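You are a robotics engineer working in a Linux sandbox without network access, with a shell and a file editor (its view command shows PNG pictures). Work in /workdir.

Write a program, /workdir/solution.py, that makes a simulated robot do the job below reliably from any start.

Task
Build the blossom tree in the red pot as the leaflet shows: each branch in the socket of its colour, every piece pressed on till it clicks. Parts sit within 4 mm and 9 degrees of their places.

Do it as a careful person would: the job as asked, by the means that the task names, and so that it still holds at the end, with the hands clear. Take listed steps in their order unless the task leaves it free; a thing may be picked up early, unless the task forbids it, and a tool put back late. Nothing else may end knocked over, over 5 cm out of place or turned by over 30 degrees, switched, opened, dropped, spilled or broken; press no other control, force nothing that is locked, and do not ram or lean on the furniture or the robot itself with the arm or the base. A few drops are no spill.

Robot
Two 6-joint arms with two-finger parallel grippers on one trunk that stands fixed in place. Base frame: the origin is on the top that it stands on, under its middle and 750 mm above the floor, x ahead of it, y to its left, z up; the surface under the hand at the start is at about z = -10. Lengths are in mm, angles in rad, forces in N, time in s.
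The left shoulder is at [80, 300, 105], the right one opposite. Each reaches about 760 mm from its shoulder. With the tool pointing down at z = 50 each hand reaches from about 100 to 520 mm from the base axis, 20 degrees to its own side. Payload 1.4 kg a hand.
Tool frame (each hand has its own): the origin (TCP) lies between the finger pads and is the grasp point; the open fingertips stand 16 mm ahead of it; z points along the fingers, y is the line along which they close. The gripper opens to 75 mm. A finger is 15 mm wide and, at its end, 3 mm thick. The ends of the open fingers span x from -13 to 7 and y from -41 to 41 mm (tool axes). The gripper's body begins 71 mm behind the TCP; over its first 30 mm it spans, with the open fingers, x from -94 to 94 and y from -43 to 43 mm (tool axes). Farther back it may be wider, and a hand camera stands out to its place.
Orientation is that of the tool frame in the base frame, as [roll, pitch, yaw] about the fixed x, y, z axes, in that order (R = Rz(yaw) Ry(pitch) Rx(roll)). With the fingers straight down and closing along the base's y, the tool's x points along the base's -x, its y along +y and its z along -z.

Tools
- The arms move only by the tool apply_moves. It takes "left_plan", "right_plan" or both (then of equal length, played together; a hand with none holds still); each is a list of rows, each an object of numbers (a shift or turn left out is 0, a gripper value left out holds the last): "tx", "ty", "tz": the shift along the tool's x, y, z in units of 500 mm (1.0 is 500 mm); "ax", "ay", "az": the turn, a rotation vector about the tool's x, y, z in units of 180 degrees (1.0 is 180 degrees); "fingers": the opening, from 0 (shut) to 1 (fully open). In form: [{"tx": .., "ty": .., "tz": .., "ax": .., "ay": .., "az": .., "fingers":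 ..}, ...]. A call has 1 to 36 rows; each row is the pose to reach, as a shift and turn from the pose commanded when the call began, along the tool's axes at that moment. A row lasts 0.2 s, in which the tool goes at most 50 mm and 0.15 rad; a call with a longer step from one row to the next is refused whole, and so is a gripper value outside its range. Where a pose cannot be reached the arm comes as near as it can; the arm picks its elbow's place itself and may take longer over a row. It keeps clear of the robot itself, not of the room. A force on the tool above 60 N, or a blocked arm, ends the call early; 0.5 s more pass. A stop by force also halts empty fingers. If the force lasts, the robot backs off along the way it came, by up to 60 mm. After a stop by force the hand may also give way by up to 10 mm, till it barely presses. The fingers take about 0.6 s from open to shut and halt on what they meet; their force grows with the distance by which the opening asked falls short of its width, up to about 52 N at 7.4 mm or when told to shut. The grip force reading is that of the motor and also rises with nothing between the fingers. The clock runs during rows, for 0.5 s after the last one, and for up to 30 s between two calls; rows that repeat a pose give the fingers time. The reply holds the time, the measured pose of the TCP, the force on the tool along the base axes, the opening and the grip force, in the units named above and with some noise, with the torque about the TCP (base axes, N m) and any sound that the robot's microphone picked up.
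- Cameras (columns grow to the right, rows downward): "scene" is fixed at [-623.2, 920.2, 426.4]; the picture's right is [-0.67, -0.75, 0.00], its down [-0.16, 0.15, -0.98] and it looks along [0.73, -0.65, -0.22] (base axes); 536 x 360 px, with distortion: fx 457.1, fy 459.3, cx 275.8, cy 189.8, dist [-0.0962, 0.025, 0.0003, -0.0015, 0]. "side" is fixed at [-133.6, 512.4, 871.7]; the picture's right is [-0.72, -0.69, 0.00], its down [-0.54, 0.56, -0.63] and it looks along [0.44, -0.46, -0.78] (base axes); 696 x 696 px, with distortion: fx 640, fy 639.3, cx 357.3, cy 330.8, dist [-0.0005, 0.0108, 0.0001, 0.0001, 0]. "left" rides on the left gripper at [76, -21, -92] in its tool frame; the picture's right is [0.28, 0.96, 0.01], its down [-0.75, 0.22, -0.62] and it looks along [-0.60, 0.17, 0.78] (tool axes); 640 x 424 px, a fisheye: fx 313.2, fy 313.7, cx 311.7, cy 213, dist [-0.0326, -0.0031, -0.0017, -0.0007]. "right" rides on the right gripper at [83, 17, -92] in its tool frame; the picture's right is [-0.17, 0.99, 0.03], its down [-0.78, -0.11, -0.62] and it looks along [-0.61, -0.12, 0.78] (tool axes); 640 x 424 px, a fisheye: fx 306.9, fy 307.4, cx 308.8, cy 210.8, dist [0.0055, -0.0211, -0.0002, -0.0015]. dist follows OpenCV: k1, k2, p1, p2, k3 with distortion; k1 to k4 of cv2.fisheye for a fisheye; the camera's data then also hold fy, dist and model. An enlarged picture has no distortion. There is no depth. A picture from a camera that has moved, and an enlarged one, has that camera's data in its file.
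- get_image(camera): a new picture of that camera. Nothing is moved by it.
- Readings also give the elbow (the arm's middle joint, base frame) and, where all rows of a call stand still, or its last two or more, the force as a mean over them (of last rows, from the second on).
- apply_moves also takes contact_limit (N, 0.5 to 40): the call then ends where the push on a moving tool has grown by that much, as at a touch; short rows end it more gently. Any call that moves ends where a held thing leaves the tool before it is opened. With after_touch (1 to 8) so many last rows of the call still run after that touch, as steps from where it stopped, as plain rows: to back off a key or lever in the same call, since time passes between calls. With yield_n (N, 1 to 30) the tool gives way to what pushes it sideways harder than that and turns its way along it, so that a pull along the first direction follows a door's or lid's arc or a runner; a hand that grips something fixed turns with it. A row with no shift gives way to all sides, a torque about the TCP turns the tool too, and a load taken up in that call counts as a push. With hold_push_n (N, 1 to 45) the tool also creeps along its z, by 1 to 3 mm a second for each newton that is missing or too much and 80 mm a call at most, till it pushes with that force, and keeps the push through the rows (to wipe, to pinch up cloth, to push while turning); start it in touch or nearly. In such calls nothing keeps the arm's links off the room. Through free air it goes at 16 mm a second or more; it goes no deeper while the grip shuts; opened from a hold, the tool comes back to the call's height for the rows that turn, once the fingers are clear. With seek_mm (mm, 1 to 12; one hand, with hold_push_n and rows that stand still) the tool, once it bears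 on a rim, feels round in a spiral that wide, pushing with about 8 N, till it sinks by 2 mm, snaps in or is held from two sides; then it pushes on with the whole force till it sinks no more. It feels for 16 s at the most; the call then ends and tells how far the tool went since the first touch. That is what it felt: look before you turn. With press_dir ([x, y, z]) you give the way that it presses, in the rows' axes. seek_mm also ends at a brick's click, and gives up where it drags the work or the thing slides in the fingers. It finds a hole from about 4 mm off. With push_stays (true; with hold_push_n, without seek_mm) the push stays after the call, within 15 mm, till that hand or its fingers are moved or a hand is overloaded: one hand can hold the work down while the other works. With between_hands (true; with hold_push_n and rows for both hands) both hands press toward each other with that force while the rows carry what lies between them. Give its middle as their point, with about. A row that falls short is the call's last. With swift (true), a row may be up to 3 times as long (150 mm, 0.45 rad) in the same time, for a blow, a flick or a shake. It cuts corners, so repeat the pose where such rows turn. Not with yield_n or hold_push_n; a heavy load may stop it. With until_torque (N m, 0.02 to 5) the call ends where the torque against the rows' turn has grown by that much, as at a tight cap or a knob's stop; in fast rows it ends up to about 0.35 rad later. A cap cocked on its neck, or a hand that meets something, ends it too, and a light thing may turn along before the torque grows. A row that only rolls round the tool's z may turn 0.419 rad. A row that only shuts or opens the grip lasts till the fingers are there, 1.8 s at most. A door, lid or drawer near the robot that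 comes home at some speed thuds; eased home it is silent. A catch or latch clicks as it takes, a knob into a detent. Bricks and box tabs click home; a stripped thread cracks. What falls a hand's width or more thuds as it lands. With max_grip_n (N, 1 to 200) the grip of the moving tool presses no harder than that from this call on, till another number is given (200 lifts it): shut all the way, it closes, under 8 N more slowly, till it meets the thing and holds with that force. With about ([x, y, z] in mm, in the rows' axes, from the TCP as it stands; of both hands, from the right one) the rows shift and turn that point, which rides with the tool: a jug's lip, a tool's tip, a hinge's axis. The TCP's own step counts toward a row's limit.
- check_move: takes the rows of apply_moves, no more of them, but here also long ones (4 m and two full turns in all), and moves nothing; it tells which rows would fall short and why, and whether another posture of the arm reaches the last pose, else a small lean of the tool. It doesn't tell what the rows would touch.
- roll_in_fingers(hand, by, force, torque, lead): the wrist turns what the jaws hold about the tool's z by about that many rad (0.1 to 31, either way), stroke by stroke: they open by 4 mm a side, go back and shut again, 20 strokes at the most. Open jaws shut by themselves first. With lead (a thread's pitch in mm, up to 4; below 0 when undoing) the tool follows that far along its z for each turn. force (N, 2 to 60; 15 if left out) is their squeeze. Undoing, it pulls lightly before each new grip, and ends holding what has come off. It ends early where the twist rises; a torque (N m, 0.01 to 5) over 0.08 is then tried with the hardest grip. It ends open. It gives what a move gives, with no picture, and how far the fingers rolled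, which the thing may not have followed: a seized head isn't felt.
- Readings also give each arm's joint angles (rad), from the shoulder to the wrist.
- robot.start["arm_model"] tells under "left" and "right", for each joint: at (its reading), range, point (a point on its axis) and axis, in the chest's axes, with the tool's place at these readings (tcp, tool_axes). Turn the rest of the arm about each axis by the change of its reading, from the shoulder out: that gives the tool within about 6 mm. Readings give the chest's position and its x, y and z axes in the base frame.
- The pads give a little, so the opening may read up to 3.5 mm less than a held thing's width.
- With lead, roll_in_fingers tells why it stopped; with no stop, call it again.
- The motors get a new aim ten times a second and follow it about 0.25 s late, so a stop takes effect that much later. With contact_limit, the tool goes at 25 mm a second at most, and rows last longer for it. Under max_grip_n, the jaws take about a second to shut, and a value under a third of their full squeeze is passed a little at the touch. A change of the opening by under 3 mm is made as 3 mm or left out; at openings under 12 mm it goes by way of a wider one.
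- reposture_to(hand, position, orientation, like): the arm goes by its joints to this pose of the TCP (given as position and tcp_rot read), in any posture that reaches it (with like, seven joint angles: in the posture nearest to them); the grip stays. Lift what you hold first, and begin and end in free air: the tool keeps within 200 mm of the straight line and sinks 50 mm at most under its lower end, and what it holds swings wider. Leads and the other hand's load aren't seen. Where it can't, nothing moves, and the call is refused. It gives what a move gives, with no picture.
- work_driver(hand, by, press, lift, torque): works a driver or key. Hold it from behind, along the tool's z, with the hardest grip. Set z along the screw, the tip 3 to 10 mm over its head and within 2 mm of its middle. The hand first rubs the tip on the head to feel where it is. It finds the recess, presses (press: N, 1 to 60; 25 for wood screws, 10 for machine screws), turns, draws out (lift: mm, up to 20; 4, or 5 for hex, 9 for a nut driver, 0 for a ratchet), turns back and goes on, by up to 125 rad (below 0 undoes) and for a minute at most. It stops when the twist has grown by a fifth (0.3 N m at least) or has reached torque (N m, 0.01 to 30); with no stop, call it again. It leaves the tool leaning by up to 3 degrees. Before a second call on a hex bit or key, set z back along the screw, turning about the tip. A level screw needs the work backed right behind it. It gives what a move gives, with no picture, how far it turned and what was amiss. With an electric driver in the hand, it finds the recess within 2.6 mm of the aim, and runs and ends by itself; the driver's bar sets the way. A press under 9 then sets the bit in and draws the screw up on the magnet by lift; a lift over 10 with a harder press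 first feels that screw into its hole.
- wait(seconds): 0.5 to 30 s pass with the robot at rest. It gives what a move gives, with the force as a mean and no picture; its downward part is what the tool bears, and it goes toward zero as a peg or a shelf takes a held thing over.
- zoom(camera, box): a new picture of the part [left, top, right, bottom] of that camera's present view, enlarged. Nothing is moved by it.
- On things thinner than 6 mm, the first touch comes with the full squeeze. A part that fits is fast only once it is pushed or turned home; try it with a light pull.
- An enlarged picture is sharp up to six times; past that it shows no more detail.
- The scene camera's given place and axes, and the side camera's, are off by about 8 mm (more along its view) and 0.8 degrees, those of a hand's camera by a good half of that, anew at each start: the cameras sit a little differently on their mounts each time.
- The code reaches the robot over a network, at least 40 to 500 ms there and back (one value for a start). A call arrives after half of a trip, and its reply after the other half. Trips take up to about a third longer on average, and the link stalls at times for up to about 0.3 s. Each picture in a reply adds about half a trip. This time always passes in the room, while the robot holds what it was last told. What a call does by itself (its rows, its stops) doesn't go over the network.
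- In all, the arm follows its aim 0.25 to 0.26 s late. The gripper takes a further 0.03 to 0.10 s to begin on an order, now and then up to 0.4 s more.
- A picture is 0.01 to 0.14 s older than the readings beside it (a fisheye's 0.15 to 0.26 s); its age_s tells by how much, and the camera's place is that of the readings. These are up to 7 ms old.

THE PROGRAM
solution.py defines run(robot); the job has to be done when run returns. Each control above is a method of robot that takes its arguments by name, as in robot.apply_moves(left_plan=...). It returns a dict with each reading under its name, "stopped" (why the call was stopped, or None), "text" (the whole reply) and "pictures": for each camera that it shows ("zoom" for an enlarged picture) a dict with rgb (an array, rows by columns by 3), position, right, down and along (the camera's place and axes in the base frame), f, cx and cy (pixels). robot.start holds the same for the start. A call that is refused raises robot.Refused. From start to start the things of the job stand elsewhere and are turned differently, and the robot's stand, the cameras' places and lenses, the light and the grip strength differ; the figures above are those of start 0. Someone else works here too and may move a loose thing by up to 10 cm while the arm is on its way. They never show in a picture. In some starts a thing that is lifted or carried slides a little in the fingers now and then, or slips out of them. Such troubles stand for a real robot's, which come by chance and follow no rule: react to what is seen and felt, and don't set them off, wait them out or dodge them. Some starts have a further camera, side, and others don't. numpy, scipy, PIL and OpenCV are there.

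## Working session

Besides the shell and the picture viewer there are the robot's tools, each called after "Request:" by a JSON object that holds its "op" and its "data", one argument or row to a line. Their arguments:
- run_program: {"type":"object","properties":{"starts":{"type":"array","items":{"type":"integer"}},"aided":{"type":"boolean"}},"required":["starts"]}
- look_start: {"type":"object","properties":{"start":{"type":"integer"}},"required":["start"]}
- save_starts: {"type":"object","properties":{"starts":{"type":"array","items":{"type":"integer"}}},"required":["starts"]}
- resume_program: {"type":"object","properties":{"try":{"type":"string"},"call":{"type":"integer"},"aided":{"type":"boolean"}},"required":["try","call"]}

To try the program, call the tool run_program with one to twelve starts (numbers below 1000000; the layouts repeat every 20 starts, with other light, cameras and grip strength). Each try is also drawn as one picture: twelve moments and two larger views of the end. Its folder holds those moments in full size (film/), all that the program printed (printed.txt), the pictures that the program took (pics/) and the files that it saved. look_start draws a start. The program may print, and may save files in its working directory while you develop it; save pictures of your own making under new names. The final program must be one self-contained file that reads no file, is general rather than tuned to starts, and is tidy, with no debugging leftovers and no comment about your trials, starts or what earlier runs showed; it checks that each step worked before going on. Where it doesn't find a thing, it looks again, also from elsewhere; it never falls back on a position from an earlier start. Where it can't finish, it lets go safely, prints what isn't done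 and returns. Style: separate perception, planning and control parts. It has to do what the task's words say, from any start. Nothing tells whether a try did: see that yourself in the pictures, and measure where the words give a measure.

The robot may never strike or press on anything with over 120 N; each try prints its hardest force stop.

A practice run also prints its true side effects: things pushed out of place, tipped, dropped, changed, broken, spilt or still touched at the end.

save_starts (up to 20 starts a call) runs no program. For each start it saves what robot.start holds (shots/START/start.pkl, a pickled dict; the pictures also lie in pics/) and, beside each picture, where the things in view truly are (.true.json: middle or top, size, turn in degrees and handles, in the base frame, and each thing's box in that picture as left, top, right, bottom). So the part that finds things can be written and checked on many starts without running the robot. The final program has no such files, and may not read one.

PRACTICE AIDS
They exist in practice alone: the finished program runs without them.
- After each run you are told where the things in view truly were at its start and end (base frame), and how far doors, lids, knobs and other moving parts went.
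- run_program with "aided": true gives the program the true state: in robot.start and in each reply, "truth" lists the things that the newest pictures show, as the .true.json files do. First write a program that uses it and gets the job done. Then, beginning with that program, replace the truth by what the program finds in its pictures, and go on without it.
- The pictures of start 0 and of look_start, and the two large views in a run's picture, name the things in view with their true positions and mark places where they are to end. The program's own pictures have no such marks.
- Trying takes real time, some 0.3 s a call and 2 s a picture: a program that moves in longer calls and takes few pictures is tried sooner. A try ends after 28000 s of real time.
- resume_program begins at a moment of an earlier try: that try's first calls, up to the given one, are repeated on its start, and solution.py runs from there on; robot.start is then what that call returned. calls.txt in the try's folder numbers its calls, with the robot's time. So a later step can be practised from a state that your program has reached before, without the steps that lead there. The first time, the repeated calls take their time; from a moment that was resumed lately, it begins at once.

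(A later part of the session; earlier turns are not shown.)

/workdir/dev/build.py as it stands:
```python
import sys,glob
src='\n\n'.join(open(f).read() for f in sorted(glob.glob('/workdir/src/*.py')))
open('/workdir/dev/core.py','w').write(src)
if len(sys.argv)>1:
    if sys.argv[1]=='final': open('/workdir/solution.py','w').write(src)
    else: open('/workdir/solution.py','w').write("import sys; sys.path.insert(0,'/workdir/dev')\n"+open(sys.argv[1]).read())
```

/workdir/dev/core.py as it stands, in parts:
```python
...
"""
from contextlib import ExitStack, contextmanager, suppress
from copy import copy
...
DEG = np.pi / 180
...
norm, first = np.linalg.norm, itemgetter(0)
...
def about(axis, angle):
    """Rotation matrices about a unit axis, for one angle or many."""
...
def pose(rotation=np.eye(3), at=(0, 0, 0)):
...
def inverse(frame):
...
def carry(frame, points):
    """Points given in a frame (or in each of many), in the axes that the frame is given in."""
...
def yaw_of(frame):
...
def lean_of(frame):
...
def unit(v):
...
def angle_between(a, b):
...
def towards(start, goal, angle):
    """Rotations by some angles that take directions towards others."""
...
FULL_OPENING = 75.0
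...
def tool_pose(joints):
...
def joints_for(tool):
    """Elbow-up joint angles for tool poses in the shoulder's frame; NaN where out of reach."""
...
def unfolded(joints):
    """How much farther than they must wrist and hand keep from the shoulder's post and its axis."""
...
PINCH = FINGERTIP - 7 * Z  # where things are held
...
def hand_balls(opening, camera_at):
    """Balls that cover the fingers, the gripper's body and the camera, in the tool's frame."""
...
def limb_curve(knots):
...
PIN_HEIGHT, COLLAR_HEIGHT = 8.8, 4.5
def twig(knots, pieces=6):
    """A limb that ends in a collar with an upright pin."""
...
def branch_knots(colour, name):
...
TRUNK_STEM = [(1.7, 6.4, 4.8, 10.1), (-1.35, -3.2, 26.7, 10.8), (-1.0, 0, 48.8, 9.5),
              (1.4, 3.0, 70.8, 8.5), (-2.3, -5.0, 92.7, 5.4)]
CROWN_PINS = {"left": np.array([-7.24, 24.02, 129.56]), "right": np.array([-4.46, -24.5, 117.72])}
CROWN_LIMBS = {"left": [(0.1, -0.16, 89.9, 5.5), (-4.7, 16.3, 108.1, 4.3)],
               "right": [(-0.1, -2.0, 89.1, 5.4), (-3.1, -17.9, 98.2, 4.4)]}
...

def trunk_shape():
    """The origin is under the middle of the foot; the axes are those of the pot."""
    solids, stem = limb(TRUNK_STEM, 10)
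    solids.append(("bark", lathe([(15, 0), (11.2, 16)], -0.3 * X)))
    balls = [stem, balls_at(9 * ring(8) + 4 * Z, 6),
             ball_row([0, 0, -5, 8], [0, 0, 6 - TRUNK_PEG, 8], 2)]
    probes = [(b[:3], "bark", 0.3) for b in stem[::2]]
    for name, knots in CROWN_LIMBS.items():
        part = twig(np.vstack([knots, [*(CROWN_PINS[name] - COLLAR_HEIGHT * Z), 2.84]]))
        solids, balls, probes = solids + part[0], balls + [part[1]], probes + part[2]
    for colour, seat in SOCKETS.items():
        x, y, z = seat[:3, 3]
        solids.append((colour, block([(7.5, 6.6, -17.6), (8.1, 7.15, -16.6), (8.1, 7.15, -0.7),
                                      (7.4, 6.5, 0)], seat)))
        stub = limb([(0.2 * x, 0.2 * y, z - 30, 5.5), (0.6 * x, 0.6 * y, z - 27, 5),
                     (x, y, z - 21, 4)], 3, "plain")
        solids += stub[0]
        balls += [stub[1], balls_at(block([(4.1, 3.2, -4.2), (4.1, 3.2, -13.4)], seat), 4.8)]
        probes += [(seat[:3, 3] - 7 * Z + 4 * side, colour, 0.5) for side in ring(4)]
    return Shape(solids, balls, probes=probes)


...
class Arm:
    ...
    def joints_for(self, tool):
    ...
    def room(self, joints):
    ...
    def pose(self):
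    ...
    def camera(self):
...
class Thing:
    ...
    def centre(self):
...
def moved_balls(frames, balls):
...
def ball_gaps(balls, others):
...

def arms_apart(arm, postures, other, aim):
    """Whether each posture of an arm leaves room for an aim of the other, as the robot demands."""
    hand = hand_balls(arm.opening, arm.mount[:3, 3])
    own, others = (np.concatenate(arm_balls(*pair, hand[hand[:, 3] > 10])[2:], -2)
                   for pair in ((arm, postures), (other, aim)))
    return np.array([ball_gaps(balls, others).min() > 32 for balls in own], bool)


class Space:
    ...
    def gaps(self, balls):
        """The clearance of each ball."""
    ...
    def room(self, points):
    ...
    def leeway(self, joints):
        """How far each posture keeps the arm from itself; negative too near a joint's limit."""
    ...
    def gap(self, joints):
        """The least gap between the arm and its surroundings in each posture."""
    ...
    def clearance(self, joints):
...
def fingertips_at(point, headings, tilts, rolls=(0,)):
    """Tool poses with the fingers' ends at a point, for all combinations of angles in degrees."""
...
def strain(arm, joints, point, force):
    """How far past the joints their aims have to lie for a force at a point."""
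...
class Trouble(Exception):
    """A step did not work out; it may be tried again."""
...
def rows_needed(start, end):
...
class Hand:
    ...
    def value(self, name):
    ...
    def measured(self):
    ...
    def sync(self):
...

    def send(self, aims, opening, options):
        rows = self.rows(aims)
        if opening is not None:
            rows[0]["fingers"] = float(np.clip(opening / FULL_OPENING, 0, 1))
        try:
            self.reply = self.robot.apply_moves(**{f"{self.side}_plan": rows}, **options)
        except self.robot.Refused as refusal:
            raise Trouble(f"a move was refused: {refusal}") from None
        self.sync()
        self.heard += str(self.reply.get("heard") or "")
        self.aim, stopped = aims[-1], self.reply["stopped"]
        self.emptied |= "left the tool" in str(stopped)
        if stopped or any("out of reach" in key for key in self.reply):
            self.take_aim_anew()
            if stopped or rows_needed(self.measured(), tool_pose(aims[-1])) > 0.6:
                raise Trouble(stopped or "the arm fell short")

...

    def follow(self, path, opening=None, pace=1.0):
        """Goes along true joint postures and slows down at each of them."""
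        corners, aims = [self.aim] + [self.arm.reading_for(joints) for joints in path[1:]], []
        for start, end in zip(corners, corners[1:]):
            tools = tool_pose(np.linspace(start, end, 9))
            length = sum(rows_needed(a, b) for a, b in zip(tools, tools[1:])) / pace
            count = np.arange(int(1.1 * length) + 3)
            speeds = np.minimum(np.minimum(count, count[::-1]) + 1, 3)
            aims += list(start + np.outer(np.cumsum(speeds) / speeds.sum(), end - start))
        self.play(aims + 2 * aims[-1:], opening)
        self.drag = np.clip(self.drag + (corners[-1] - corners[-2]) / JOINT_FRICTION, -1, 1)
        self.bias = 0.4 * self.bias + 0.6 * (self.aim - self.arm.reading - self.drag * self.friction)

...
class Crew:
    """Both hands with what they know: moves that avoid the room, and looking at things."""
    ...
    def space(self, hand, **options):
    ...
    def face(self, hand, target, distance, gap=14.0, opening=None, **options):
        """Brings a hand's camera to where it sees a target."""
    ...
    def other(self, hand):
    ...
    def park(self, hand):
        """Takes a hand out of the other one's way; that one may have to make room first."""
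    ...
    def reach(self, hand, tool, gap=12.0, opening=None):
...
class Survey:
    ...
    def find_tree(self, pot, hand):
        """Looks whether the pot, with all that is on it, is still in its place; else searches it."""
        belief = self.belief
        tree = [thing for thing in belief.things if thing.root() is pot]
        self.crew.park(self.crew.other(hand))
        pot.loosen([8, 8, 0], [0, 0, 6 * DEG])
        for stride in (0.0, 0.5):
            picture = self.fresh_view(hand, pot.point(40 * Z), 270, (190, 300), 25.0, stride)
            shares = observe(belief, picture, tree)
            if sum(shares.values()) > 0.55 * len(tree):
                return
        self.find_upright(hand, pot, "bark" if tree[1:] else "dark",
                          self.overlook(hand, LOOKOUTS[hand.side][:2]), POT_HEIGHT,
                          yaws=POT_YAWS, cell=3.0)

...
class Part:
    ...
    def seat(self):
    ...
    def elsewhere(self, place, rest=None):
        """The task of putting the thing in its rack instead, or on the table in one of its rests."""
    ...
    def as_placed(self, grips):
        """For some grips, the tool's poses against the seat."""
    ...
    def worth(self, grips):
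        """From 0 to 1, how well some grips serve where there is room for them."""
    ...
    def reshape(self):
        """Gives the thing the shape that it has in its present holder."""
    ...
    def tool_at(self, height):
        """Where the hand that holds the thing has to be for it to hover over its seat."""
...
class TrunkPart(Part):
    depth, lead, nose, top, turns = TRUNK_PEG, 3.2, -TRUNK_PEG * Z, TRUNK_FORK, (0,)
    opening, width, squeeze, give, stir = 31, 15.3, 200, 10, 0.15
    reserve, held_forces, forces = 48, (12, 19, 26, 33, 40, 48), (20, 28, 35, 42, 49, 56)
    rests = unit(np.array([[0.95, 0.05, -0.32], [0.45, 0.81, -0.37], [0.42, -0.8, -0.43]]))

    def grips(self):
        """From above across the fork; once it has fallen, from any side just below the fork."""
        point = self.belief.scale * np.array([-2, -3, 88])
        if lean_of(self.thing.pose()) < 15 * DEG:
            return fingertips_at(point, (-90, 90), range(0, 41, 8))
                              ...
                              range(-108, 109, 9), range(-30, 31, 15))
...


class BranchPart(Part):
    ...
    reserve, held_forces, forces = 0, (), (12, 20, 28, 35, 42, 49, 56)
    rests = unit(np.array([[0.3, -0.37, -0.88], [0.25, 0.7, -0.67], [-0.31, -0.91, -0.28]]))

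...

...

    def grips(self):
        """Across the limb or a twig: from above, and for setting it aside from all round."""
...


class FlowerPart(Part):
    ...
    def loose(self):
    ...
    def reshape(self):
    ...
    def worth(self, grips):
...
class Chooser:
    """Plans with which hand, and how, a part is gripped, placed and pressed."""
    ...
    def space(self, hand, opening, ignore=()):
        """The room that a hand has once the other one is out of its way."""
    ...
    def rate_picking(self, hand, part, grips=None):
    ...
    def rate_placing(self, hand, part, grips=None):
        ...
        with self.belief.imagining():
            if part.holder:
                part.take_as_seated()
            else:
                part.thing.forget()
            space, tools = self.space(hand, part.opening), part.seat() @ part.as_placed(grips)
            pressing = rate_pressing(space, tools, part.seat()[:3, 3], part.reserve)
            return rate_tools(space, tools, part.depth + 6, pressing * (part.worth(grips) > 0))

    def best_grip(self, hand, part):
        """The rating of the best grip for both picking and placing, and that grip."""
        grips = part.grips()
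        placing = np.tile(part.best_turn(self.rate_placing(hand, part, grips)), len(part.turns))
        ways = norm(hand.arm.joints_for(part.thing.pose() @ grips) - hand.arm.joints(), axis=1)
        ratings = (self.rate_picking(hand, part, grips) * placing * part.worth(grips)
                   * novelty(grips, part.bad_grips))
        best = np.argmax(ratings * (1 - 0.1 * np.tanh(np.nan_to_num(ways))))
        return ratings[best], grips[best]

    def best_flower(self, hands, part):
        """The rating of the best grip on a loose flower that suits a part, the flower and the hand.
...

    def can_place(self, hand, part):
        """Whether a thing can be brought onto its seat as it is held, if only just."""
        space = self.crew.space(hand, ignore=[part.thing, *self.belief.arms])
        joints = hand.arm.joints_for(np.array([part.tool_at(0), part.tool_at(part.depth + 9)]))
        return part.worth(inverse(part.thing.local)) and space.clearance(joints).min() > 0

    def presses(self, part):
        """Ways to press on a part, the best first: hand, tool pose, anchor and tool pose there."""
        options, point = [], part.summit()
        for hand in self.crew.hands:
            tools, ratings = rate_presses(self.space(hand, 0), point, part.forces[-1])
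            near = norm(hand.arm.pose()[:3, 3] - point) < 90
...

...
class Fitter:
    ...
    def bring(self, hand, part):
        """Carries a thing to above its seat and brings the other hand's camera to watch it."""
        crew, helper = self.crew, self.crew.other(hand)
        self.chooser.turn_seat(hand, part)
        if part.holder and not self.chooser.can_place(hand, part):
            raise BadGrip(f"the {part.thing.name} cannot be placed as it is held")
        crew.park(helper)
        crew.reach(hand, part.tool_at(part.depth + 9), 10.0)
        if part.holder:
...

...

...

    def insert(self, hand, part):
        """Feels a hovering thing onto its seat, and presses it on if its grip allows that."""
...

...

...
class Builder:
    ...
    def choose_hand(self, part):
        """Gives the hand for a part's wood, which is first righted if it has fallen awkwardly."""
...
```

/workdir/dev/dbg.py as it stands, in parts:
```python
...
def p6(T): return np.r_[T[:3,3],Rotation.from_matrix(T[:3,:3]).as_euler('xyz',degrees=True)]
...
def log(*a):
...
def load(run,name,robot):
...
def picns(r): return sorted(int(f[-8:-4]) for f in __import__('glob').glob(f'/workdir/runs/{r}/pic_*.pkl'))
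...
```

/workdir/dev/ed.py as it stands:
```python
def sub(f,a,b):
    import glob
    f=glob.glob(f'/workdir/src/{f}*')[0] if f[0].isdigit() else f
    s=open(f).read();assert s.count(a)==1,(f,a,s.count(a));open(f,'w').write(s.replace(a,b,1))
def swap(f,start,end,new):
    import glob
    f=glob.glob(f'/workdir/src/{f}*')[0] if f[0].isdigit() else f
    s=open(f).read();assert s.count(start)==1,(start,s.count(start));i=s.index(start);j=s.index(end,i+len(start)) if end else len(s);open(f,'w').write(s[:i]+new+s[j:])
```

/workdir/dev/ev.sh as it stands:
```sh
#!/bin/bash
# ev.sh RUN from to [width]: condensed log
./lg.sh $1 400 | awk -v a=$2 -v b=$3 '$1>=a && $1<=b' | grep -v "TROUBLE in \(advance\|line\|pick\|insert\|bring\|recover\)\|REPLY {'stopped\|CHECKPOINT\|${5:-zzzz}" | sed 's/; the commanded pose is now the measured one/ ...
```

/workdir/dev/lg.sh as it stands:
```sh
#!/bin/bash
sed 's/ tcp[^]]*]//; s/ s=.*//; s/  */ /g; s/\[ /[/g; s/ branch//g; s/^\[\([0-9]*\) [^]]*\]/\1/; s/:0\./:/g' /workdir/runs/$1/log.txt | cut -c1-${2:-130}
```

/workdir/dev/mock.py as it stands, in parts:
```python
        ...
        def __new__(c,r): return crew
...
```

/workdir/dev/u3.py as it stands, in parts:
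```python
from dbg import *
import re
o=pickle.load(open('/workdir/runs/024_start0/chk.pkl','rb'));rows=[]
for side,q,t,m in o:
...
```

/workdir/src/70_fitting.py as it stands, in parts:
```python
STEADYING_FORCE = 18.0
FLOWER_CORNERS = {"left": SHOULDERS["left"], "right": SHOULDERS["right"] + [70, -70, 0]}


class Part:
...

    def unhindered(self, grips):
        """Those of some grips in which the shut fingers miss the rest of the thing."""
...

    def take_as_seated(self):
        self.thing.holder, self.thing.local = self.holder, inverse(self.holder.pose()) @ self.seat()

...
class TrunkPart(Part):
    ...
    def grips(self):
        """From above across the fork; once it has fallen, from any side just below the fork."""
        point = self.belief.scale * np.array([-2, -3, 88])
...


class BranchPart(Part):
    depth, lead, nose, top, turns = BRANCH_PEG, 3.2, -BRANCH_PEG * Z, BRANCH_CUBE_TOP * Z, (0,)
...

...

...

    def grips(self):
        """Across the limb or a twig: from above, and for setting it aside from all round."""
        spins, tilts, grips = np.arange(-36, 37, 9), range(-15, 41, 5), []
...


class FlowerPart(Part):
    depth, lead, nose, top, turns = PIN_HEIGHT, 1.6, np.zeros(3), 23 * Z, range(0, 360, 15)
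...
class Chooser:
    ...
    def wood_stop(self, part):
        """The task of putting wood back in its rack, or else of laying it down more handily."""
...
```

```bash
cd /workdir/dev; grep "ease\|turn_tree" ../runs/045_start62/log.txt ../runs/045_start6/log.txt | cut -c1-150; ./ev.sh 045_start62 225 235 150 "line\|locate\|path\|see [0-9]\|watch\|push\|press\|feel"; cat > q.py <<'EOF'
from dbg import *
for run,ck,loc in (('045_start62',1,[-50.6,0.3,30.4,-178.7,9.3,-3.1]),('045_start6',2,None)):
    b=load(run,ck,NoRobot)['b'];p=b.todo[0];ch=b.chooser;print(p6(b.pot.pose()))
    if loc is None: loc=[float(x) for x in [l for l in open(f'/workdir/runs/{run}/log.txt') if 'pick DONE' in l][ck].split('local[')[1].strip(' ]\n').split()]
    for h in b.crew.hands:
        G=p.grips();a,c=ch.rate_picking(h,p,G),ch.rate_placing(h,p,G);print(h.side,len(G),(a>0).sum(),(c>0).sum(),(a*c>0).sum(),c.max(),h.arm.offset/DEG)
        for i in np.argsort(-a*c)[:4]:
            if a[i]*c[i]: print(p6(inverse(G[i])).round(),a[i].round(2),c[i].round(2),h.arm.joints_for(p.seat()@G[i])-h.arm.offset)
    h=b.crew.left;p.thing.holder=h.arm;p.thing.local=pose(Rotation.from_euler('xyz',loc[3:],degrees=True).as_matrix(),loc[:3]);h.arm.opening=8.4
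    sp=b.crew.space(h,ignore=[p.thing,*b.belief.arms]);J=h.arm.joints_for(np.array([p.tool_at(0),p.tool_at(24)]));print(loc,J-h.arm.offset,sp.gap(J),sp.leeway(J),h.arm.room(J),unfolded(J-h.arm.offset))
EOF
python3 q.py
```

```text
../runs/045_start62/log.txt:[101 238s 413] ease 0.00
../runs/045_start62/log.txt:[101 238s 481] ease 0.00
../runs/045_start62/log.txt:[101 238s 549] ease 1.90
../runs/045_start62/log.txt:[104 277s 580] turn_tree [260.74 156.95  36.15   0.     0.     4.01]
../runs/045_start62/log.txt:[108 281s 584] release DONE off[ 0.3  0.3  0.4  0.2 -0.1  0.4] clicked=True local[ 0.3  0.3  0.4  0.2 -0.1  0.4]
../runs/045_start62/log.txt:[129 328s 623] release DONE off[ 0.7 -0.2  2.  -1.7  4.   0. ] clicked=False local[316.9 349.8  15.8  -1.8   4.7 -82.1]
../runs/045_start62/log.txt:[153 384s 669] release DONE off[ 0.8 -1.   2.4 -1.6  4.2 -0.1] clicked=False local[316.2 349.6  16.2  -1.7   4.9 -82.2]
../runs/045_start62/log.txt:[191 463s 744] release DONE off[ 0.6 -0.9  2.3 -2.6  4.1 -0.2] clicked=False local[316.3 349.8  16.1  -2.7   4.8 -82.3]
../runs/045_start62/log.txt:[216 520s 792] release DONE off[ 0.7 -1.   2.1 -1.1  4.1  0. ] clicked=False local[316.2 349.7  15.9  -1.2   4.8 -82.1]
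../runs/045_start62/log.txt:[244 585s 864] release DONE off[ 0.7 -0.   1.6 -0.3  2.6  1. ] clicked=False local[-11.9  27.   45.8  -0.3   2.6 114.7]
../runs/045_start62/log.txt:[279 670s 957] release DONE off[ 0.7 -0.   1.4 -0.3 -0.7  0. ] clicked=False local[ -14.7  -25.6   36.5   -0.3   -0.7 -119
../runs/045_start62/log.txt:[315 751s 1040] release DONE off[ 0.2 -0.1  1.7 -0.4  3.1  1.5] clicked=False local[21.9 18.8 70.1 -0.4  3.1 41.5]
../runs/045_start62/log.txt:[351 834s 1120] release DONE off[-0.1  0.4  1.6 -0.4 -0.1  0.9] clicked=False local[ 20.9 -19.3  60.8  -0.4  -0.1 -42.6]
../runs/045_start62/log.txt:[391 924s 1212] release DONE off[ 0.2  0.2  1.3 -0.3 -0.3  0.6] clicked=False local[  47.1  -26.2   32.1   -0.3   -0.3 -17
../runs/045_start62/log.txt:[449 1086s 1373] release DONE off[ 0.3 -0.3  1.2 -0.4  0.2  0.2] clicked=False local[  46.    24.7   43.3   -0.4    0.2 -1
../runs/045_start62/log.txt:[493 1184s 1473] release DONE off[ 0.1 -0.4  1.2 -0.1 -0.1  0.8] clicked=False local[  95.     0.4   37.5   -0.1   -0.1 -1
../runs/045_start62/log.txt:[554 1341s 1649] release DONE off[ 0.3  0.3  1.2  0.1 -0.1  0.7] clicked=False local[  44.5  -26.3   32.     0.1   -0.1 -1
../runs/045_start62/log.txt:[601 1442s 1748] release DONE off[ 0.2  0.2  1.2  0.2 -0.1 -0. ] clicked=False local[ 44.2  24.9  43.3   0.2  -0.1 -45. ]
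../runs/045_start62/log.txt:[642 1547s 1849] release DONE off[-0.2  0.2  1.3  0.1  0.2 -0.9] clicked=False local[ 90.2   0.2  37.7   0.1   0.2 -75.9]
../runs/045_start62/log.txt:[695 1689s 2001] release DONE off[ 0.5  0.1  1.2 -0.  -0.2 -0.4] clicked=False local[ 41.1 -25.8  32.   -0.   -0.2 149.6]
../runs/045_start62/log.txt:[742 1792s 2106] release DONE off[ 0.2 -0.   1.2 -0.5 -0.5 -0.2] clicked=False local[ 40.6  25.   43.3  -0.5  -0.5 179.8]
../runs/045_start62/log.txt:[795 1940s 2269] release DONE off[ 0.1 -0.2  1.1 -0.4 -0.5  1. ] clicked=False local[  83.5    0.2   37.5   -0.4   -0.5 -1
../runs/045_start62/log.txt:[850 2079s 2419] release DONE off[-0.   0.2  1.2  0.2 -0.2  0.3] clicked=False local[ 38.9 -25.8  32.    0.2  -0.2   0.3]
../runs/045_start62/log.txt:[924 2284s 2602] release DONE off[ 0.3 -0.2  1.2  0.2 -0.3  0. ] clicked=False local[38.4 24.8 43.4  0.2 -0.3 15. ]
../runs/045_start62/log.txt:[965 2381s 2693] release DONE off[ 0.4  0.   1.1  0.4  0.1 -0. ] clicked=False local[78.5  0.2 37.5  0.4  0.1 30. ]
../runs/045_start62/log.txt:[1021 2514s 2849] release DONE off[ 0.4  0.1  1.3 -0.1 -0.1 -0.5] clicked=False local[ -4.2 -22.7 112.3  -0.1  -0.1  74.5]
../runs/045_start62/log.txt:[1064 2613s 2951] release DONE off[-0.1  0.3  1.3  0.4  0.2  0.3] clicked=False local[ -7.   22.5 123.4   0.4   0.2 105.3]
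../runs/045_start6/log.txt:[102 221s 412] ease 1.27
../runs/045_start6/log.txt:[102 221s 412] turn_tree [260.96  39.34  41.74  -0.12   0.14 -19.32]
../runs/045_start6/log.txt:[106 254s 442] release DONE off[ 0.3 -0.3  0.6 -0.  -0.1 -0.1] clicked=True local[ 0.3 -0.3  0.6 -0.  -0.1 -0.1]
../runs/045_start6/log.txt:[136 319s 520] release DONE off[ 1.1 -0.1  1.9 -0.9  2.8  0.6] clicked=False local[-13.1  30.1  50.6  -0.9   2.8 114.3]
../runs/045_start6/log.txt:[172 403s 614] release DONE off[0.  0.6 2.4 1.4 3.6 0. ] clicked=False local[ 343.6  372.7   19.9    0.9    3.8 -102.5]
../runs/045_start6/log.txt:[200 464s 677] release DONE off[ 0.9 -0.2  1.6 -0.4 -0.4 -0.2] clicked=False local[ -16.4  -28.2   40.2   -0.4   -0.4 -119.
../runs/045_start6/log.txt:[266 653s 834] TROUBLE in release the green branch did not stay as it was put
../runs/045_start6/log.txt:[305 763s 928] release DONE  clicked=False local[ 189.2 -137.9   12.9  -46.2   16.5   25.4]
226 grip l F[2 -1 1] op8.4 g56 
228 see False [317. 351. 39. -1. 5. -82.] lean 5
228 pick DONE False local[-50.3 -3.3 30.6 179.7 10. 0.4]
228 turn_seat left 0.19
231 bring DONE off[0.3 -1.4 25. -0.1 -0.1 0.3] False local[-50.3 -3.3 30.6 179.7 10. 0.4]
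[260.88 156.42  36.16  -0.12   0.06   9.06]
left 450 76 21 3 0.39397581917710056 [ 0.28  0.54 -0.64  3.61  2.28 -0.66]
[ -51.   -3.   31. -180.   10.    0.] 0.23 0.22 [-0.45 -0.39  0.64  1.12 -0.14  0.56]
[ -49.   -3.   35. -180.   15.    0.] 0.26 0.15 [-0.4  -0.47  0.69  1.09 -0.19  0.59]
[ -54.   -7.   32. -179.   10.    4.] 0.17 0.06 [-0.43 -0.4   0.65  1.13 -0.13  0.51]
right 450 0 0 0 0.0 [ 0.34 -0.1  -0.11 -1.46  0.58 -0.44]
[-50.6, 0.3, 30.4, -178.7, 9.3, -3.1] [[-0.49 -0.4   0.64  1.12 -0.11  0.57]
 [-0.49 -0.39  0.55  1.22 -0.11  0.57]] [-2.78 10.26] [10.68 16.72] [0.41 0.32] [84.95 90.01]
[260.36  38.18  42.02  -0.1    0.15 -18.94]
left 522 171 27 27 0.4225009583701657 [ 0.01  0.82 -0.24 -0.17  0.29  0.37]
[  77.   10.    5.  169.  -14. -172.] 0.45 0.42 [-1.23  0.13  0.18  1.   -0.19  1.05]
[  76.    9.    0.  159.  -17. -171.] 0.37 0.39 [-1.23 -0.04  0.4   0.76 -0.19  1.05]
[  49.   21.   15.  164.  -13. -128.] 0.34 0.34 [-1.07  0.2   0.07  0.99 -0.19  0.44]
[  71.    7.   17.  180.   -5. -177.] 0.39 0.28 [-1.26  0.33 -0.07  1.28 -0.11  1.1 ]
right 522 0 73 0 0.4226842242593148 [ 0.07  0.21 -0.23 -0.65  0.7  -1.56]
[77.2, 5.1, 3.4, 172.6, -18.1, -175.8] [[-1.18  0.15  0.14  1.06 -0.29  1.15]
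 [-1.18  0.15  0.04  1.16 -0.29  1.15]] [-3.28  4.79] [187.25 184.45] [0.47 0.38] [229.32 234.92]
```

```bash
cd /workdir/dev; cat > q.py <<'EOF'
from ed import *
swap('50',"    def send(self","    def follow",'''    def apply(self, aims, opening=None, **options):
        rows = self.rows(aims)
        if opening is not None:
            rows[0]["fingers"] = float(np.clip(opening / FULL_OPENING, 0, 1))
        try:
            self.reply = self.robot.apply_moves(**{f"{self.side}_plan": rows}, **options)
        except self.robot.Refused as refusal:
            raise Trouble(f"a move was refused: {refusal}") from None
        self.aim = aims[-1]
        self.heard += str(self.reply.get("heard") or "")
        self.emptied |= "left the tool" in str(self.reply["stopped"])
        self.sync()

    def send(self, aims, opening, options):
        self.apply(aims, opening, **options)
        stopped = self.reply["stopped"]
        short = "".join(str(text) for key, text in self.reply.items() if "out of reach" in key)
        if not stopped and not short:
            return
        if not self.take_aim_anew() and not stopped:
            # The arm still aims near the row that fell short, and may be pressing on something.
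            self.aim = aims[int(re.findall(r"\\d+", f"{short} 0")[0]) - 1]
            self.apply(np.linspace(self.aim, joints_for(self.measured()), 8)[1:])
            self.take_aim_anew()
        if stopped or rows_needed(self.measured(), tool_pose(aims[-1])) > 0.6:
            raise Trouble(stopped or "the arm fell short")

    def take_aim_anew(self):
        """Makes the commanded pose a known one again, after a move that did not run as told."""
        self.aim = joints_for(self.measured())
        try:
            self.reply = self.robot.reposture_to(hand=self.side,
                                                 position=self.value("position").tolist(),
                                                 orientation=self.value("tcp_rot").tolist())
        except self.robot.Refused:
            return False
        self.sync()
        return True

''')
sub('00','from contextlib import','import re\nfrom contextlib import')
sub('40','''def arms_apart(arm, postures, other, aim):
    """Whether each posture of an arm leaves room for an aim of the other, as the robot demands."""''','''def arms_apart(arm, postures, other, aims):
    """Whether each posture of an arm leaves room for aims of the other, as the robot demands."""''')
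sub('40',"(other, aim)))","(other, aims)))")
sub('40',"ball_gaps(balls, others).min() > 32","ball_gaps(balls, others.reshape(-1, 4)).min() > 32")
swap('70',"        if part.holder:\n            target = part.seat()[:3, 3] + part.depth * Z","    def insert",'''        if part.holder:
            self.post_helper(hand, part)

    def post_helper(self, hand, part):
        """Brings the other hand's camera to see a seat from the side, clear of the pressing hand."""
        helper, target = self.crew.other(hand), part.seat()[:3, 3] + part.depth * Z
        own, seated = unit(target - hand.arm.camera()[:3, 3]), hand.arm.joints_for(part.tool_at(0))
        past = strain(hand.arm, seated, target, -max(part.held_forces, default=0) * Z)
        aims = np.linspace(seated, seated + past, 4)

        def cost(joints, directions):
            return (abs(directions @ own) + 0.15 * norm(joints - helper.arm.joints(), axis=1)
                    - 2 * arms_apart(helper.arm, joints, hand.arm, aims))

        for farthest, spare, aside in ((260, 25, 0.4), (300, 30, 1.0), (360, 70, 1.0)):
            if self.crew.face(helper, target, (140, farthest), cost=cost, spare=spare, aside=aside):
                break

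''')
sub('70','''        """Carries a thing to above its seat and brings the other hand's camera to watch it."""
        crew, helper = self.crew, self.crew.other(hand)
''','''        """Carries a thing to above its seat."""
''')
sub('70','''        crew.park(helper)
        crew.reach(hand, part.tool_at(part.depth + 9), 10.0)''','''        self.crew.park(self.crew.other(hand))
        self.crew.reach(hand, part.tool_at(part.depth + 9), 10.0)''')
swap('70','    def can_place','    def presses','''    def can_place(self, hand, part):
        """Whether a thing can be brought onto its seat as it is held.

        The more grips have proved bad, the more of a brush against the tree is put up with.
        """
        space = self.crew.space(hand, ignore=[part.thing, *self.belief.arms])
        joints = hand.arm.joints_for(np.array([part.tool_at(0), part.tool_at(part.depth + 9)]))
        return (part.worth(inverse(part.thing.local))
                and all(space.clearance(joints) > [-2.5 * len(part.bad_grips), 0]))

''')
EOF
python3 q.py; python3 build.py; for s in 3 4 6; do grep "find_fallen\|INJECT\|RELAY" ../runs/045_start$s/log.txt | cut -c1-130; done; rm -f ../view/a.png; python3 m.py a 3 520 $(for s in 3 4 6; do ls ../runs/045_start$s/film/* | tail -1; done)
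```

```text
[90 196s 236] INJECT [399.59 151.49 152.05 177.63  24.49  94.74]
[110 245s 330] find_fallen [396.27 193.51  31.57 -89.57  13.23 -25.21]
[92 219s 251] INJECT [225.6   69.77 233.67 175.78  39.33  73.5 ]
[112 265s 344] find_fallen [239.29  41.06  53.12 -10.62  69.75  47.89]
[224 531s 730] INJECT [ 335.35   63.68  162.43  179.51   34.74 -162.83]
[244 589s 777] find_fallen [329.31  66.3   50.57 -87.8   35.14 -16.44]
[244 589s 779] RELAY [ 220.   -100.     -2.22    0.      0.     32.87] [ 0.25  0.7  -0.67]
[285 709s 880] find_fallen [ 177.98 -170.76    9.81  -45.2    15.49   17.09]
[285 709s 881] RELAY [ 220.   -100.     -2.47    0.      0.     32.87] [ 0.25  0.7  -0.67]
```

View /workdir/view/a.png

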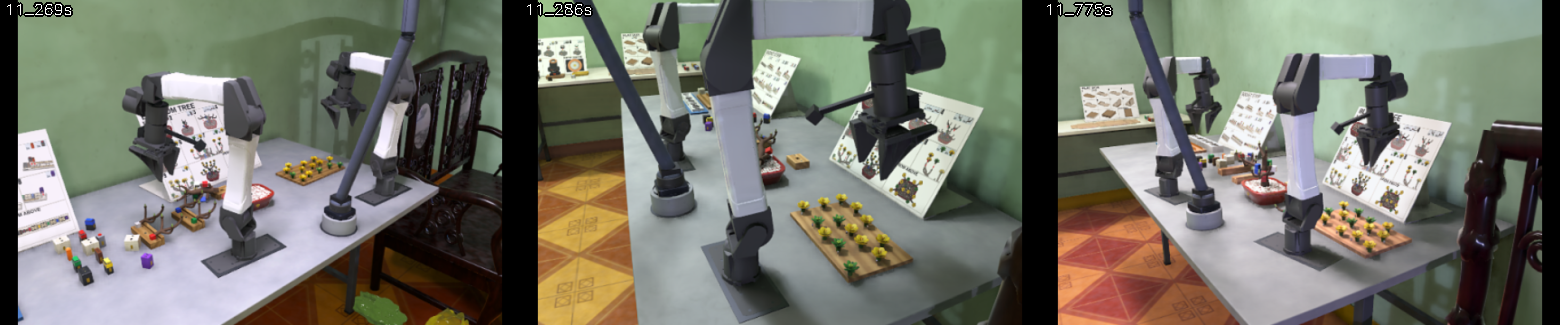

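```bash
cd /workdir/dev; cat >> dbg.py <<'EOF'
def at_pic(run,n=None):
    n=n or picns(run)[-1];B=pickle.load(open(f'/workdir/runs/{run}/pic_{n:04d}.pkl','rb')).arm.belief
    class H: pass
    crew=Crew.__new__(Crew);crew.belief=B;crew.hands=[H(),H()];crew.left,crew.right=crew.hands;crew.rng=np.random.default_rng(0)
    for h,a in zip(crew.hands,B.arms): h.arm=a;h.side=a.side
    return crew,Chooser(crew),{t.name:t for t in B.things}
EOF
cat > q.py <<'EOF'
from dbg import *
for s in (3,4,6):
    crew,ch,T=at_pic(f'045_start{s}')
    p=TrunkPart('trunk',T['trunk'],T['pot'],np.eye(4)) if s<6 else BranchPart('green',T['green branch'],T['trunk'])
    print(s,p6(p.thing.pose()),lean_of(p.thing.pose())/DEG,-p.thing.pose()[2,:3])
    for h in crew.hands:
        G=p.grips();a,c=ch.rate_picking(h,p,G),ch.rate_placing(h,p,G);print(' direct',h.side,len(G),(a>0).sum(),a.max().round(2),(c>0).sum(),(a*c).max())
        st=p.elsewhere(p.thing.taken_from[0]);G=st.grips();a=ch.rate_picking(h,p,G);c=ch.rate_placing(h,st,G);print(' rack',h.side,len(G),(a>0).sum(),a.max().round(2),(c>0).sum(),(a*c).max())
        tools=p.thing.pose()@G;J=h.arm.joints_for(tools);ok=h.arm.room(J)>.05;sp=ch.space(h,p.opening);print('   reach',ok.sum(),np.sort(sp.gap(J[ok]))[::-1][:8] if ok.any() else '')
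EOF
python3 q.py; rm -f ../view/a.png; python3 m.py a 3 500 $(for s in 3 4 6; do ls ../runs/045_start$s/ov_* | tail -1; done)
```

```text
3 [396.27 193.51  31.57 -89.57  13.23 -25.21] 89.57972043925318 [ 0.23  0.97 -0.01]
 direct left 12 0 0.0 0 0.0
 rack left 12 0 0.0 0 0.0
   reach 5 [ -1.04  -4.01  -9.54 -22.22 -25.36]
 direct right 12 0 0.0 0 0.0
 rack right 12 0 0.0 2 0.0
   reach 0 
4 [239.29  41.06  53.12 -10.62  69.75  47.89] 70.11101196573375 [ 0.94  0.06 -0.34]
 direct left 12 0 0.0 0 0.0
 rack left 12 0 0.0 0 0.0
   reach 0 
 direct right 12 0 0.0 0 0.0
 rack right 12 0 0.0 2 0.0
   reach 1 [-13.63]
6 [ 188.87 -137.2    12.02  -46.29   14.58   26.49] 48.03086625945626 [ 0.25  0.7  -0.67]
 direct left 385 0 0.0 44 0.0
 rack left 1633 0 0.0 50 0.0
   reach 198 [ 1.82 -0.43 -1.67 -2.25 -2.63 -2.77 -3.13 -3.48]
 direct right 385 0 0.0 29 0.0
 rack right 1633 1 0.09 0 0.0
   reach 186 [3.26 3.23 1.82 1.62 1.51 0.77 0.64 0.31]
```

```bash
cd /workdir/dev; cat > q.py <<'EOF'
from ed import *
swap('70','    def unhindered','    def take_as_seated','''    def grips_across(self, knots, shares, spins, tilts):
        """Grips across a limb, at some shares of its length, in which the fingers miss the rest."""
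        curve, balls, grips = limb_curve(self.belief.scale * np.array(knots)), self.thing.balls(), []
        for share in shares:
            (*point, radius), along = curve(share), unit(curve(share, 1)[:3])
            level = unit(along * [1, 1, 0] + 1e-6)
            heading = np.arctan2(level[1], level[0]) / DEG
            tools = fingertips_at((0, 0, 0), (heading, heading + 180), tilts)
            if self.has_fallen():
                tools = pose(towards(level, along, angle_between(level, along))) @ tools
            tools = (pose(about(along, np.array(spins) * DEG), point)[:, None] @ tools
                     @ pose(at=(4.5 if self.has_fallen() else 7) * Z))
            shut = hand_balls(max(2.5 * radius - 1.5, 9), -200 * Z)
            grips += [tool for tool in np.vstack(tools)
                      if ball_gaps(balls, moved_balls(tool, shut)).min() > -0.8]
        return grips

    def has_fallen(self):
        return lean_of(self.thing.pose()) > 15 * DEG

''')
swap('70','''        """From above across the fork; once''','class BranchPart','''        """From above across the fork; once it has fallen, from any side at the fork or the crown."""
        if not self.has_fallen():
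            point = self.belief.scale * np.array([-2, -3, 88])
            return fingertips_at(point, (-90, 90), range(0, 41, 8))
        handles = [(TRUNK_STEM, (0.88,))] + [(crown_knots(name), (0.45,)) for name in CROWN_PINS]
        return np.array([grip for handle in handles for grip in self.grips_across(*handle, *ALL_ROUND)])


''')
swap('70','''        """Across the limb or a twig''','class FlowerPart','''        """Across the limb or a twig: from above; once it has fallen, from any side."""
        angles = ALL_ROUND if self.has_fallen() else (range(-36, 37, 9), range(-15, 41, 5))
        return np.array([grip for name, shares in self.HANDLES.items()
                         for grip in self.grips_across(branch_knots(self.colour, name), shares, *angles)])


''')
sub('70','STEADYING_FORCE = 18.0\n','STEADYING_FORCE = 18.0\nALL_ROUND = range(0, 360, 12), range(-50, 51, 10)  # turns of a grip about a limb and along it\n')
sub('20','''def trunk_shape():''','''def crown_knots(name):
    return np.vstack([CROWN_LIMBS[name], [*(CROWN_PINS[name] - COLLAR_HEIGHT * Z), 2.84]])


def trunk_shape():''')
sub('20','''    for name, knots in CROWN_LIMBS.items():
        part = twig(np.vstack([knots, [*(CROWN_PINS[name] - COLLAR_HEIGHT * Z), 2.84]]))''','''    for name in CROWN_LIMBS:
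        part = twig(crown_knots(name))''')
EOF
cp ../src/70_fitting.py /tmp/70_before.py; python3 q.py; python3 build.py; cat > q.py <<'EOF'
from dbg import *
for s in (3,4,6):
    crew,ch,T=at_pic(f'045_start{s}')
    p=TrunkPart('trunk',T['trunk'],T['pot'],np.eye(4)) if s<6 else BranchPart('green',T['green branch'],T['trunk'])
    print(s,p6(p.thing.pose()),lean_of(p.thing.pose())/DEG,-p.thing.pose()[2,:3],len(BranchPart('white',T['white branch'],T['trunk']).grips()))
    for h in crew.hands:
        t=time.time();G=p.grips();a,c=ch.rate_picking(h,p,G),ch.rate_placing(h,p,G);print(' direct',h.side,len(G),(a>0).sum(),a.max().round(2),(c>0).sum(),(a*c).max(),time.time()-t)
        for pl in p.thing.taken_from[0],p.seat():
            st=p.elsewhere(pl);c=ch.rate_placing(h,st,G);print('   rack',(c>0).sum(),(a*c).max())
    t=time.time();st=ch.wood_stop(p);print(st and (p6(st.seat()),st.rest),time.time()-t)
EOF
python3 q.py
```

```text
3 [396.27 193.51  31.57 -89.57  13.23 -25.21] 89.57972043925318 [ 0.23  0.97 -0.01] 460
 direct left 529 21 1.0 16 0.0 0.2760331630706787
   rack 40 0.0
   rack 41 0.0
 direct right 529 0 0.0 20 0.0 0.19312691688537598
   rack 22 0.0
   rack 32 0.0
(array([ 200.  ,  -60.  ,   -4.13,    0.  ,    0.  , -174.01]), array([ 0.95,  0.05, -0.32])) 0.30428504943847656
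4 [239.29  41.06  53.12 -10.62  69.75  47.89] 70.11101196573375 [ 0.94  0.06 -0.34] 459
 direct left 519 51 1.0 11 0.0877310247675485 0.27853941917419434
   rack 39 0.9658689612574797
   rack 25 0.5083578925149165
 direct right 519 56 1.0 11 0.0 0.28450703620910645
   rack 25 0.0
   rack 31 0.0
(array([383.98,  86.08,  19.3 ,   0.01,  -0.03,  -2.28]), None) 0.25336694717407227
6 [ 188.87 -137.2    12.02  -46.29   14.58   26.49] 48.03086625945626 [ 0.25  0.7  -0.67] 444
 direct left 2435 2 0.06 22 0.0 0.5460443496704102
   rack 89 0.0
   rack 64 0.0
 direct right 2435 2 0.08 35 0.01853841782256184 0.4726524353027344
   rack 0 0.0
   rack 71 0.0808172350083508
(array([ 220.  , -100.  ,   -2.68,    0.  ,    0.  ,  -12.13]), array([ 0.25,  0.7 , -0.67])) 1.1041297912597656
```

```bash
cd /workdir/dev; cat > q.py <<'EOF'
from ed import *
sub('70','= 31, 15.3, 200','= 31, 13.0, 200')
sub('70','''for grip in self.grips_across(*handle, *ALL_ROUND)])
''','''for grip in self.grips_across(*handle, *ALL_ROUND)])

    def worth(self, grips):
        """It is pressed in only by a grip on the fork."""
        if self.holder:
            return norm(carry(grips, PINCH[None])[..., 0, :2], axis=-1) < 13
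        return super().worth(grips)
''')
EOF
python3 q.py; python3 build.py; cat > fall.py <<'EOF'
from dbg import *
import sys
def job(seed):
    rng=np.random.default_rng(seed);run=f'045_start{rng.choice([5,7,9,52,59,62])}';k=int(rng.choice([0,0,1,2,3,4]))
    b=load(run,k,NoRobot)['b'];p=b.todo[0];t=p.thing;B=b.belief;ch=b.chooser;t.taken_from=[t.pose()]
    R=list(p.rests)+([unit(np.array([-.2,.5,.82]))] if k else [unit(np.array([-.98,0,.12]))])
    def lay(rest,at,yaw):
        rot=about(Z,yaw)@towards(rest,-Z,angle_between(rest,-Z));bl=t.balls();o=at-rot@t.shape.centre*B.scale;o[2]=B.table+(bl[:,:3]@rest+bl[:,3]).max();t.local=pose(rot,o)
    a,c=t.centre(),p.seat()[:3,3];sp=b.crew.space(b.crew.left,ignore=[t,*B.arms]);sp.table=-99;r=rng.integers(len(R))
    while 1:
        lay(R[r],a+rng.uniform()*(c-a)+rng.normal(0,60,3),rng.uniform(0,7))
        if sp.gaps(moved_balls(t.pose(),t.balls())).min()>0: break
    ev=[f'{seed} {run[9:]} {t.name[:5]} r{r} {t.centre()[:2].round()}']
    def mount(st):
        if max(ch.best_grip(h,st)[0] for h in b.crew.hands)<=0: raise Trouble('nogrip')
        h=b.choose_hand(st);q,g=ch.best_grip(h,st);t.local=st.seat()@st.as_placed(g)@inverse(g)
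        if st.rest is None: ev.append(f'rack({q:.2f})');return
        d=-t.local[2,:3];i=int(np.argmax(np.array(R)@d));at=t.centre();rot=t.local[:3,:3]@towards(R[i],d,angle_between(R[i],d))
        lay(R[i],at,0);lay(R[i],at,yaw_of(rot@t.local[:3,:3].T));ev.append(f'r{i}({q:.2g})')
    b.mount=mount
    try: h=b.choose_hand(p);q=ch.best_grip(h,p)[0];ev.append(f'OK {q:.3f}' if q else 'FAIL')
    except Trouble as e: ev.append('FAIL '+str(e)[:18])
    return ' '.join(ev)
if __name__=='__main__':
    from multiprocessing import Pool
    for s in Pool(2).imap(job,range(int(sys.argv[1]),int(sys.argv[2]))): print(s,flush=True)
EOF
timeout 570 python3 fall.py 0 30
```

```text
0 62 red b r2 [228. 383.] r0(0.057) rack(0.25) OK 0.163
1 9 red b r3 [163. 435.] r1(0.0042) r1(0.19) r1(0.19) r1(0.19) FAIL
2 62 trunk r0 [193.  64.] OK 0.024
3 59 trunk r0 [381. -67.] OK 0.062
4 59 white r3 [338. -63.] r1(0.014) r1(0.1) r1(0.1) r1(0.1) FAIL
5 59 green r0 [333. 226.] OK 0.122
6 9 red b r2 [245. 243.] r0(0.1) OK 0.063
7 62 red b r2 [273. 391.] r0(0.073) OK 0.159
8 59 trunk r0 [348. -75.] rack(0.99) OK 0.392
9 9 white r3 [358. 314.] r1(0.014) r1(0.28) r1(0.25) r1(0.25) FAIL
10 59 white r1 [407. 199.] r1(0.086) r1(0.047) r1(0.086) r1(0.047) OK 0.013
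11 5 trunk r3 [312. -85.] r1(0.00078) r0(0.54) rack(0.90) OK 0.381
12 52 trunk r3 [389.  73.] r2(6e-05) r2(0.99) r0(0.3) rack(0.06) OK 0.474
13 62 white r3 [257. 301.] r1(0.0059) OK 0.022
14 5 green r2 [266. 207.] r0(0.1) OK 0.120
15 62 green r2 [162. 257.] r2(0.12) r0(0.055) r0(0.17) rack(0.06) OK 0.125
16 52 red b r3 [141. 392.] r1(0.0027) r1(0.089) r1(0.13) r1(0.13) FAIL
17 59 white r0 [277. 179.] r0(0.026) OK 0.158
18 62 blue  r0 [375. 404.] rack(0.41) OK 0.052
19 52 blue  r1 [301. 280.] r1(0.22) r1(0.14) r1(0.13) r1(0.13) FAIL
20 62 trunk r1 [352.  56.] r0(0.69) rack(0.33) OK 0.588
21 7 green r1 [370. 125.] r1(0.051) r1(0.051) r1(0.051) r1(0.051) FAIL
22 59 blue  r2 [319. 192.] r2(0.23) r0(0.1) rack(0.33) OK 0.157
23 5 green r1 [305. 198.] r1(0.079) OK 0.017
24 9 trunk r3 [368.  41.] r3(4.3e-05) r3(1.4e-05) r3(1.4e-05) r3(1.4e-05) FAIL
25 52 trunk r3 [354.  47.] r1(3.5e-06) r0(0.2) r0(0.61) rack(0.06) OK 0.474
26 62 blue  r2 [411. 378.] r2(0.37) r0(0.064) OK 0.054
27 5 green r0 [261. 204.] OK 0.072
28 52 white r0 [196. 296.] r0(0.093) OK 0.020
29 62 trunk r2 [343.  72.] rack(0.18) OK 0.588
```

```bash
cd /workdir/dev; cat > q.py <<'EOF'
from ed import *
sub('70','''    rests = unit(np.array([[0.3, -0.37, -0.88], [0.25, 0.7, -0.67], [-0.31, -0.91, -0.28]]))''','''    rests = unit(np.array([[30, -37, -88], [28, -5, -96], [25, 70, -67], [-31, -91, -28]]))''')
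sub('70','[[0.95, 0.05, -0.32], [0.45, 0.81, -0.37], [0.42, -0.8, -0.43]]','[[95, 5, -32], [45, 81, -37], [42, -80, -43]]')
swap('70','''        angles = ALL_ROUND if''','class FlowerPart','''        handles, angles = self.HANDLES, (range(-36, 37, 9), range(-15, 41, 5))
        if self.has_fallen():
            handles, angles = dict.fromkeys(handles, np.arange(0.36, 0.9, 0.08)), ALL_ROUND
        return np.array([grip for name, shares in handles.items()
                         for grip in self.grips_across(branch_knots(self.colour, name), shares, *angles)])


''')
sub('fall.py',"R=list(p.rests)+","R=list(p.rests[[0,-2,-1]])+")
EOF
python3 q.py; python3 build.py; timeout 570 python3 fall.py 0 30 | grep -v trunk
```

```text
0 62 red b r2 [228. 383.] r0(0.13) OK 0.070
1 9 red b r3 [163. 435.] r1(0.0067) r1(0.24) r0(0.18) OK 0.090
4 59 white r3 [338. -63.] r1(0.0078) OK 0.066
5 59 green r0 [333. 226.] OK 0.124
6 9 red b r2 [245. 243.] r0(0.098) OK 0.059
7 62 red b r2 [273. 391.] r0(0.22) OK 0.169
9 9 white r3 [358. 314.] r1(0.034) r1(0.35) OK 0.026
10 59 white r1 [407. 199.] r0(0.056) r0(0.055) OK 0.088
13 62 white r3 [257. 301.] r1(0.023) OK 0.167
14 5 green r2 [266. 207.] r0(0.14) OK 0.132
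15 62 green r2 [162. 257.] r2(0.12) OK 0.125
16 52 red b r3 [141. 392.] r1(0.003) r1(0.094) r1(0.15) r1(0.15) FAIL
17 59 white r0 [277. 179.] r0(0.064) OK 0.118
18 62 blue  r0 [375. 404.] rack(0.40) OK 0.052
19 52 blue  r1 [301. 280.] r0(0.14) rack(0.25) OK 0.110
21 7 green r1 [370. 125.] r1(0.06) rack(0.06) OK 0.082
22 59 blue  r2 [319. 192.] OK 0.141
23 5 green r1 [305. 198.] r1(0.057) r1(0.48) r1(0.48) r1(0.48) OK 0.004
26 62 blue  r2 [411. 378.] r0(0.13) OK 0.036
27 5 green r0 [261. 204.] OK 0.074
28 52 white r0 [196. 296.] OK 0.017
```

```bash
cd /workdir/dev; cat > q.py <<'EOF'
from dbg import *
def job(seed):
    rng=np.random.default_rng(seed);run=f'045_start{rng.choice([52,59,62])}';k=int(rng.integers(5,19))
    b=load(run,k,NoRobot)['b'];p=b.todo[0];t=p.thing=p.loose()[0];B=b.belief;ch=b.chooser
    while 1:
        at=rng.uniform([-42,-62,0],[42,62,0])
        if norm(at)>30: break
    t.local=b.pot.pose()@pose(about(Z,rng.uniform(0,7))@about(Y,56*DEG),at+9*Z)@pose(at=-15*Z)
    return k,at[:2].round(),[round(float((ch.rate_picking(h,p)*p.elsewhere(np.eye(4),-Z).worth(p.grips())**.1).max()),2) for h in b.crew.hands]
from multiprocessing import Pool
for s in Pool(2).imap(job,range(20)): print(*s)
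EOF
python3 q.py
```

```text
13 [-19. -57.] [0.0, 0.0]
12 [ 38. -44.] [0.0, 0.0]
8 [-17.  39.] [0.0, 0.0]
6 [-22.  37.] [0.0, 0.0]
18 [ 1. 59.] [0.0, 0.0]
16 [-37. -14.] [0.0, 0.0]
12 [41. 16.] [0.0, 0.0]
13 [33. 34.] [0.0, 0.0]
9 [ 41. -22.] [0.0, 0.0]
17 [18. 52.] [0.0, 0.0]
18 [-25.  41.] [0.0, 0.0]
6 [-30.  53.] [0.0, 0.0]
8 [ 38. -39.] [0.0, 0.0]
17 [30. 39.] [0.0, 0.0]
16 [ 21. -54.] [0.0, 0.0]
14 [ 27. -19.] [0.0, 0.0]
12 [ -6. -50.] [0.0, 0.0]
16 [ 9. 29.] [0.0, 0.0]
10 [ 18. -27.] [0.0, 0.0]
10 [ 36. -28.] [0.0, 0.0]
```

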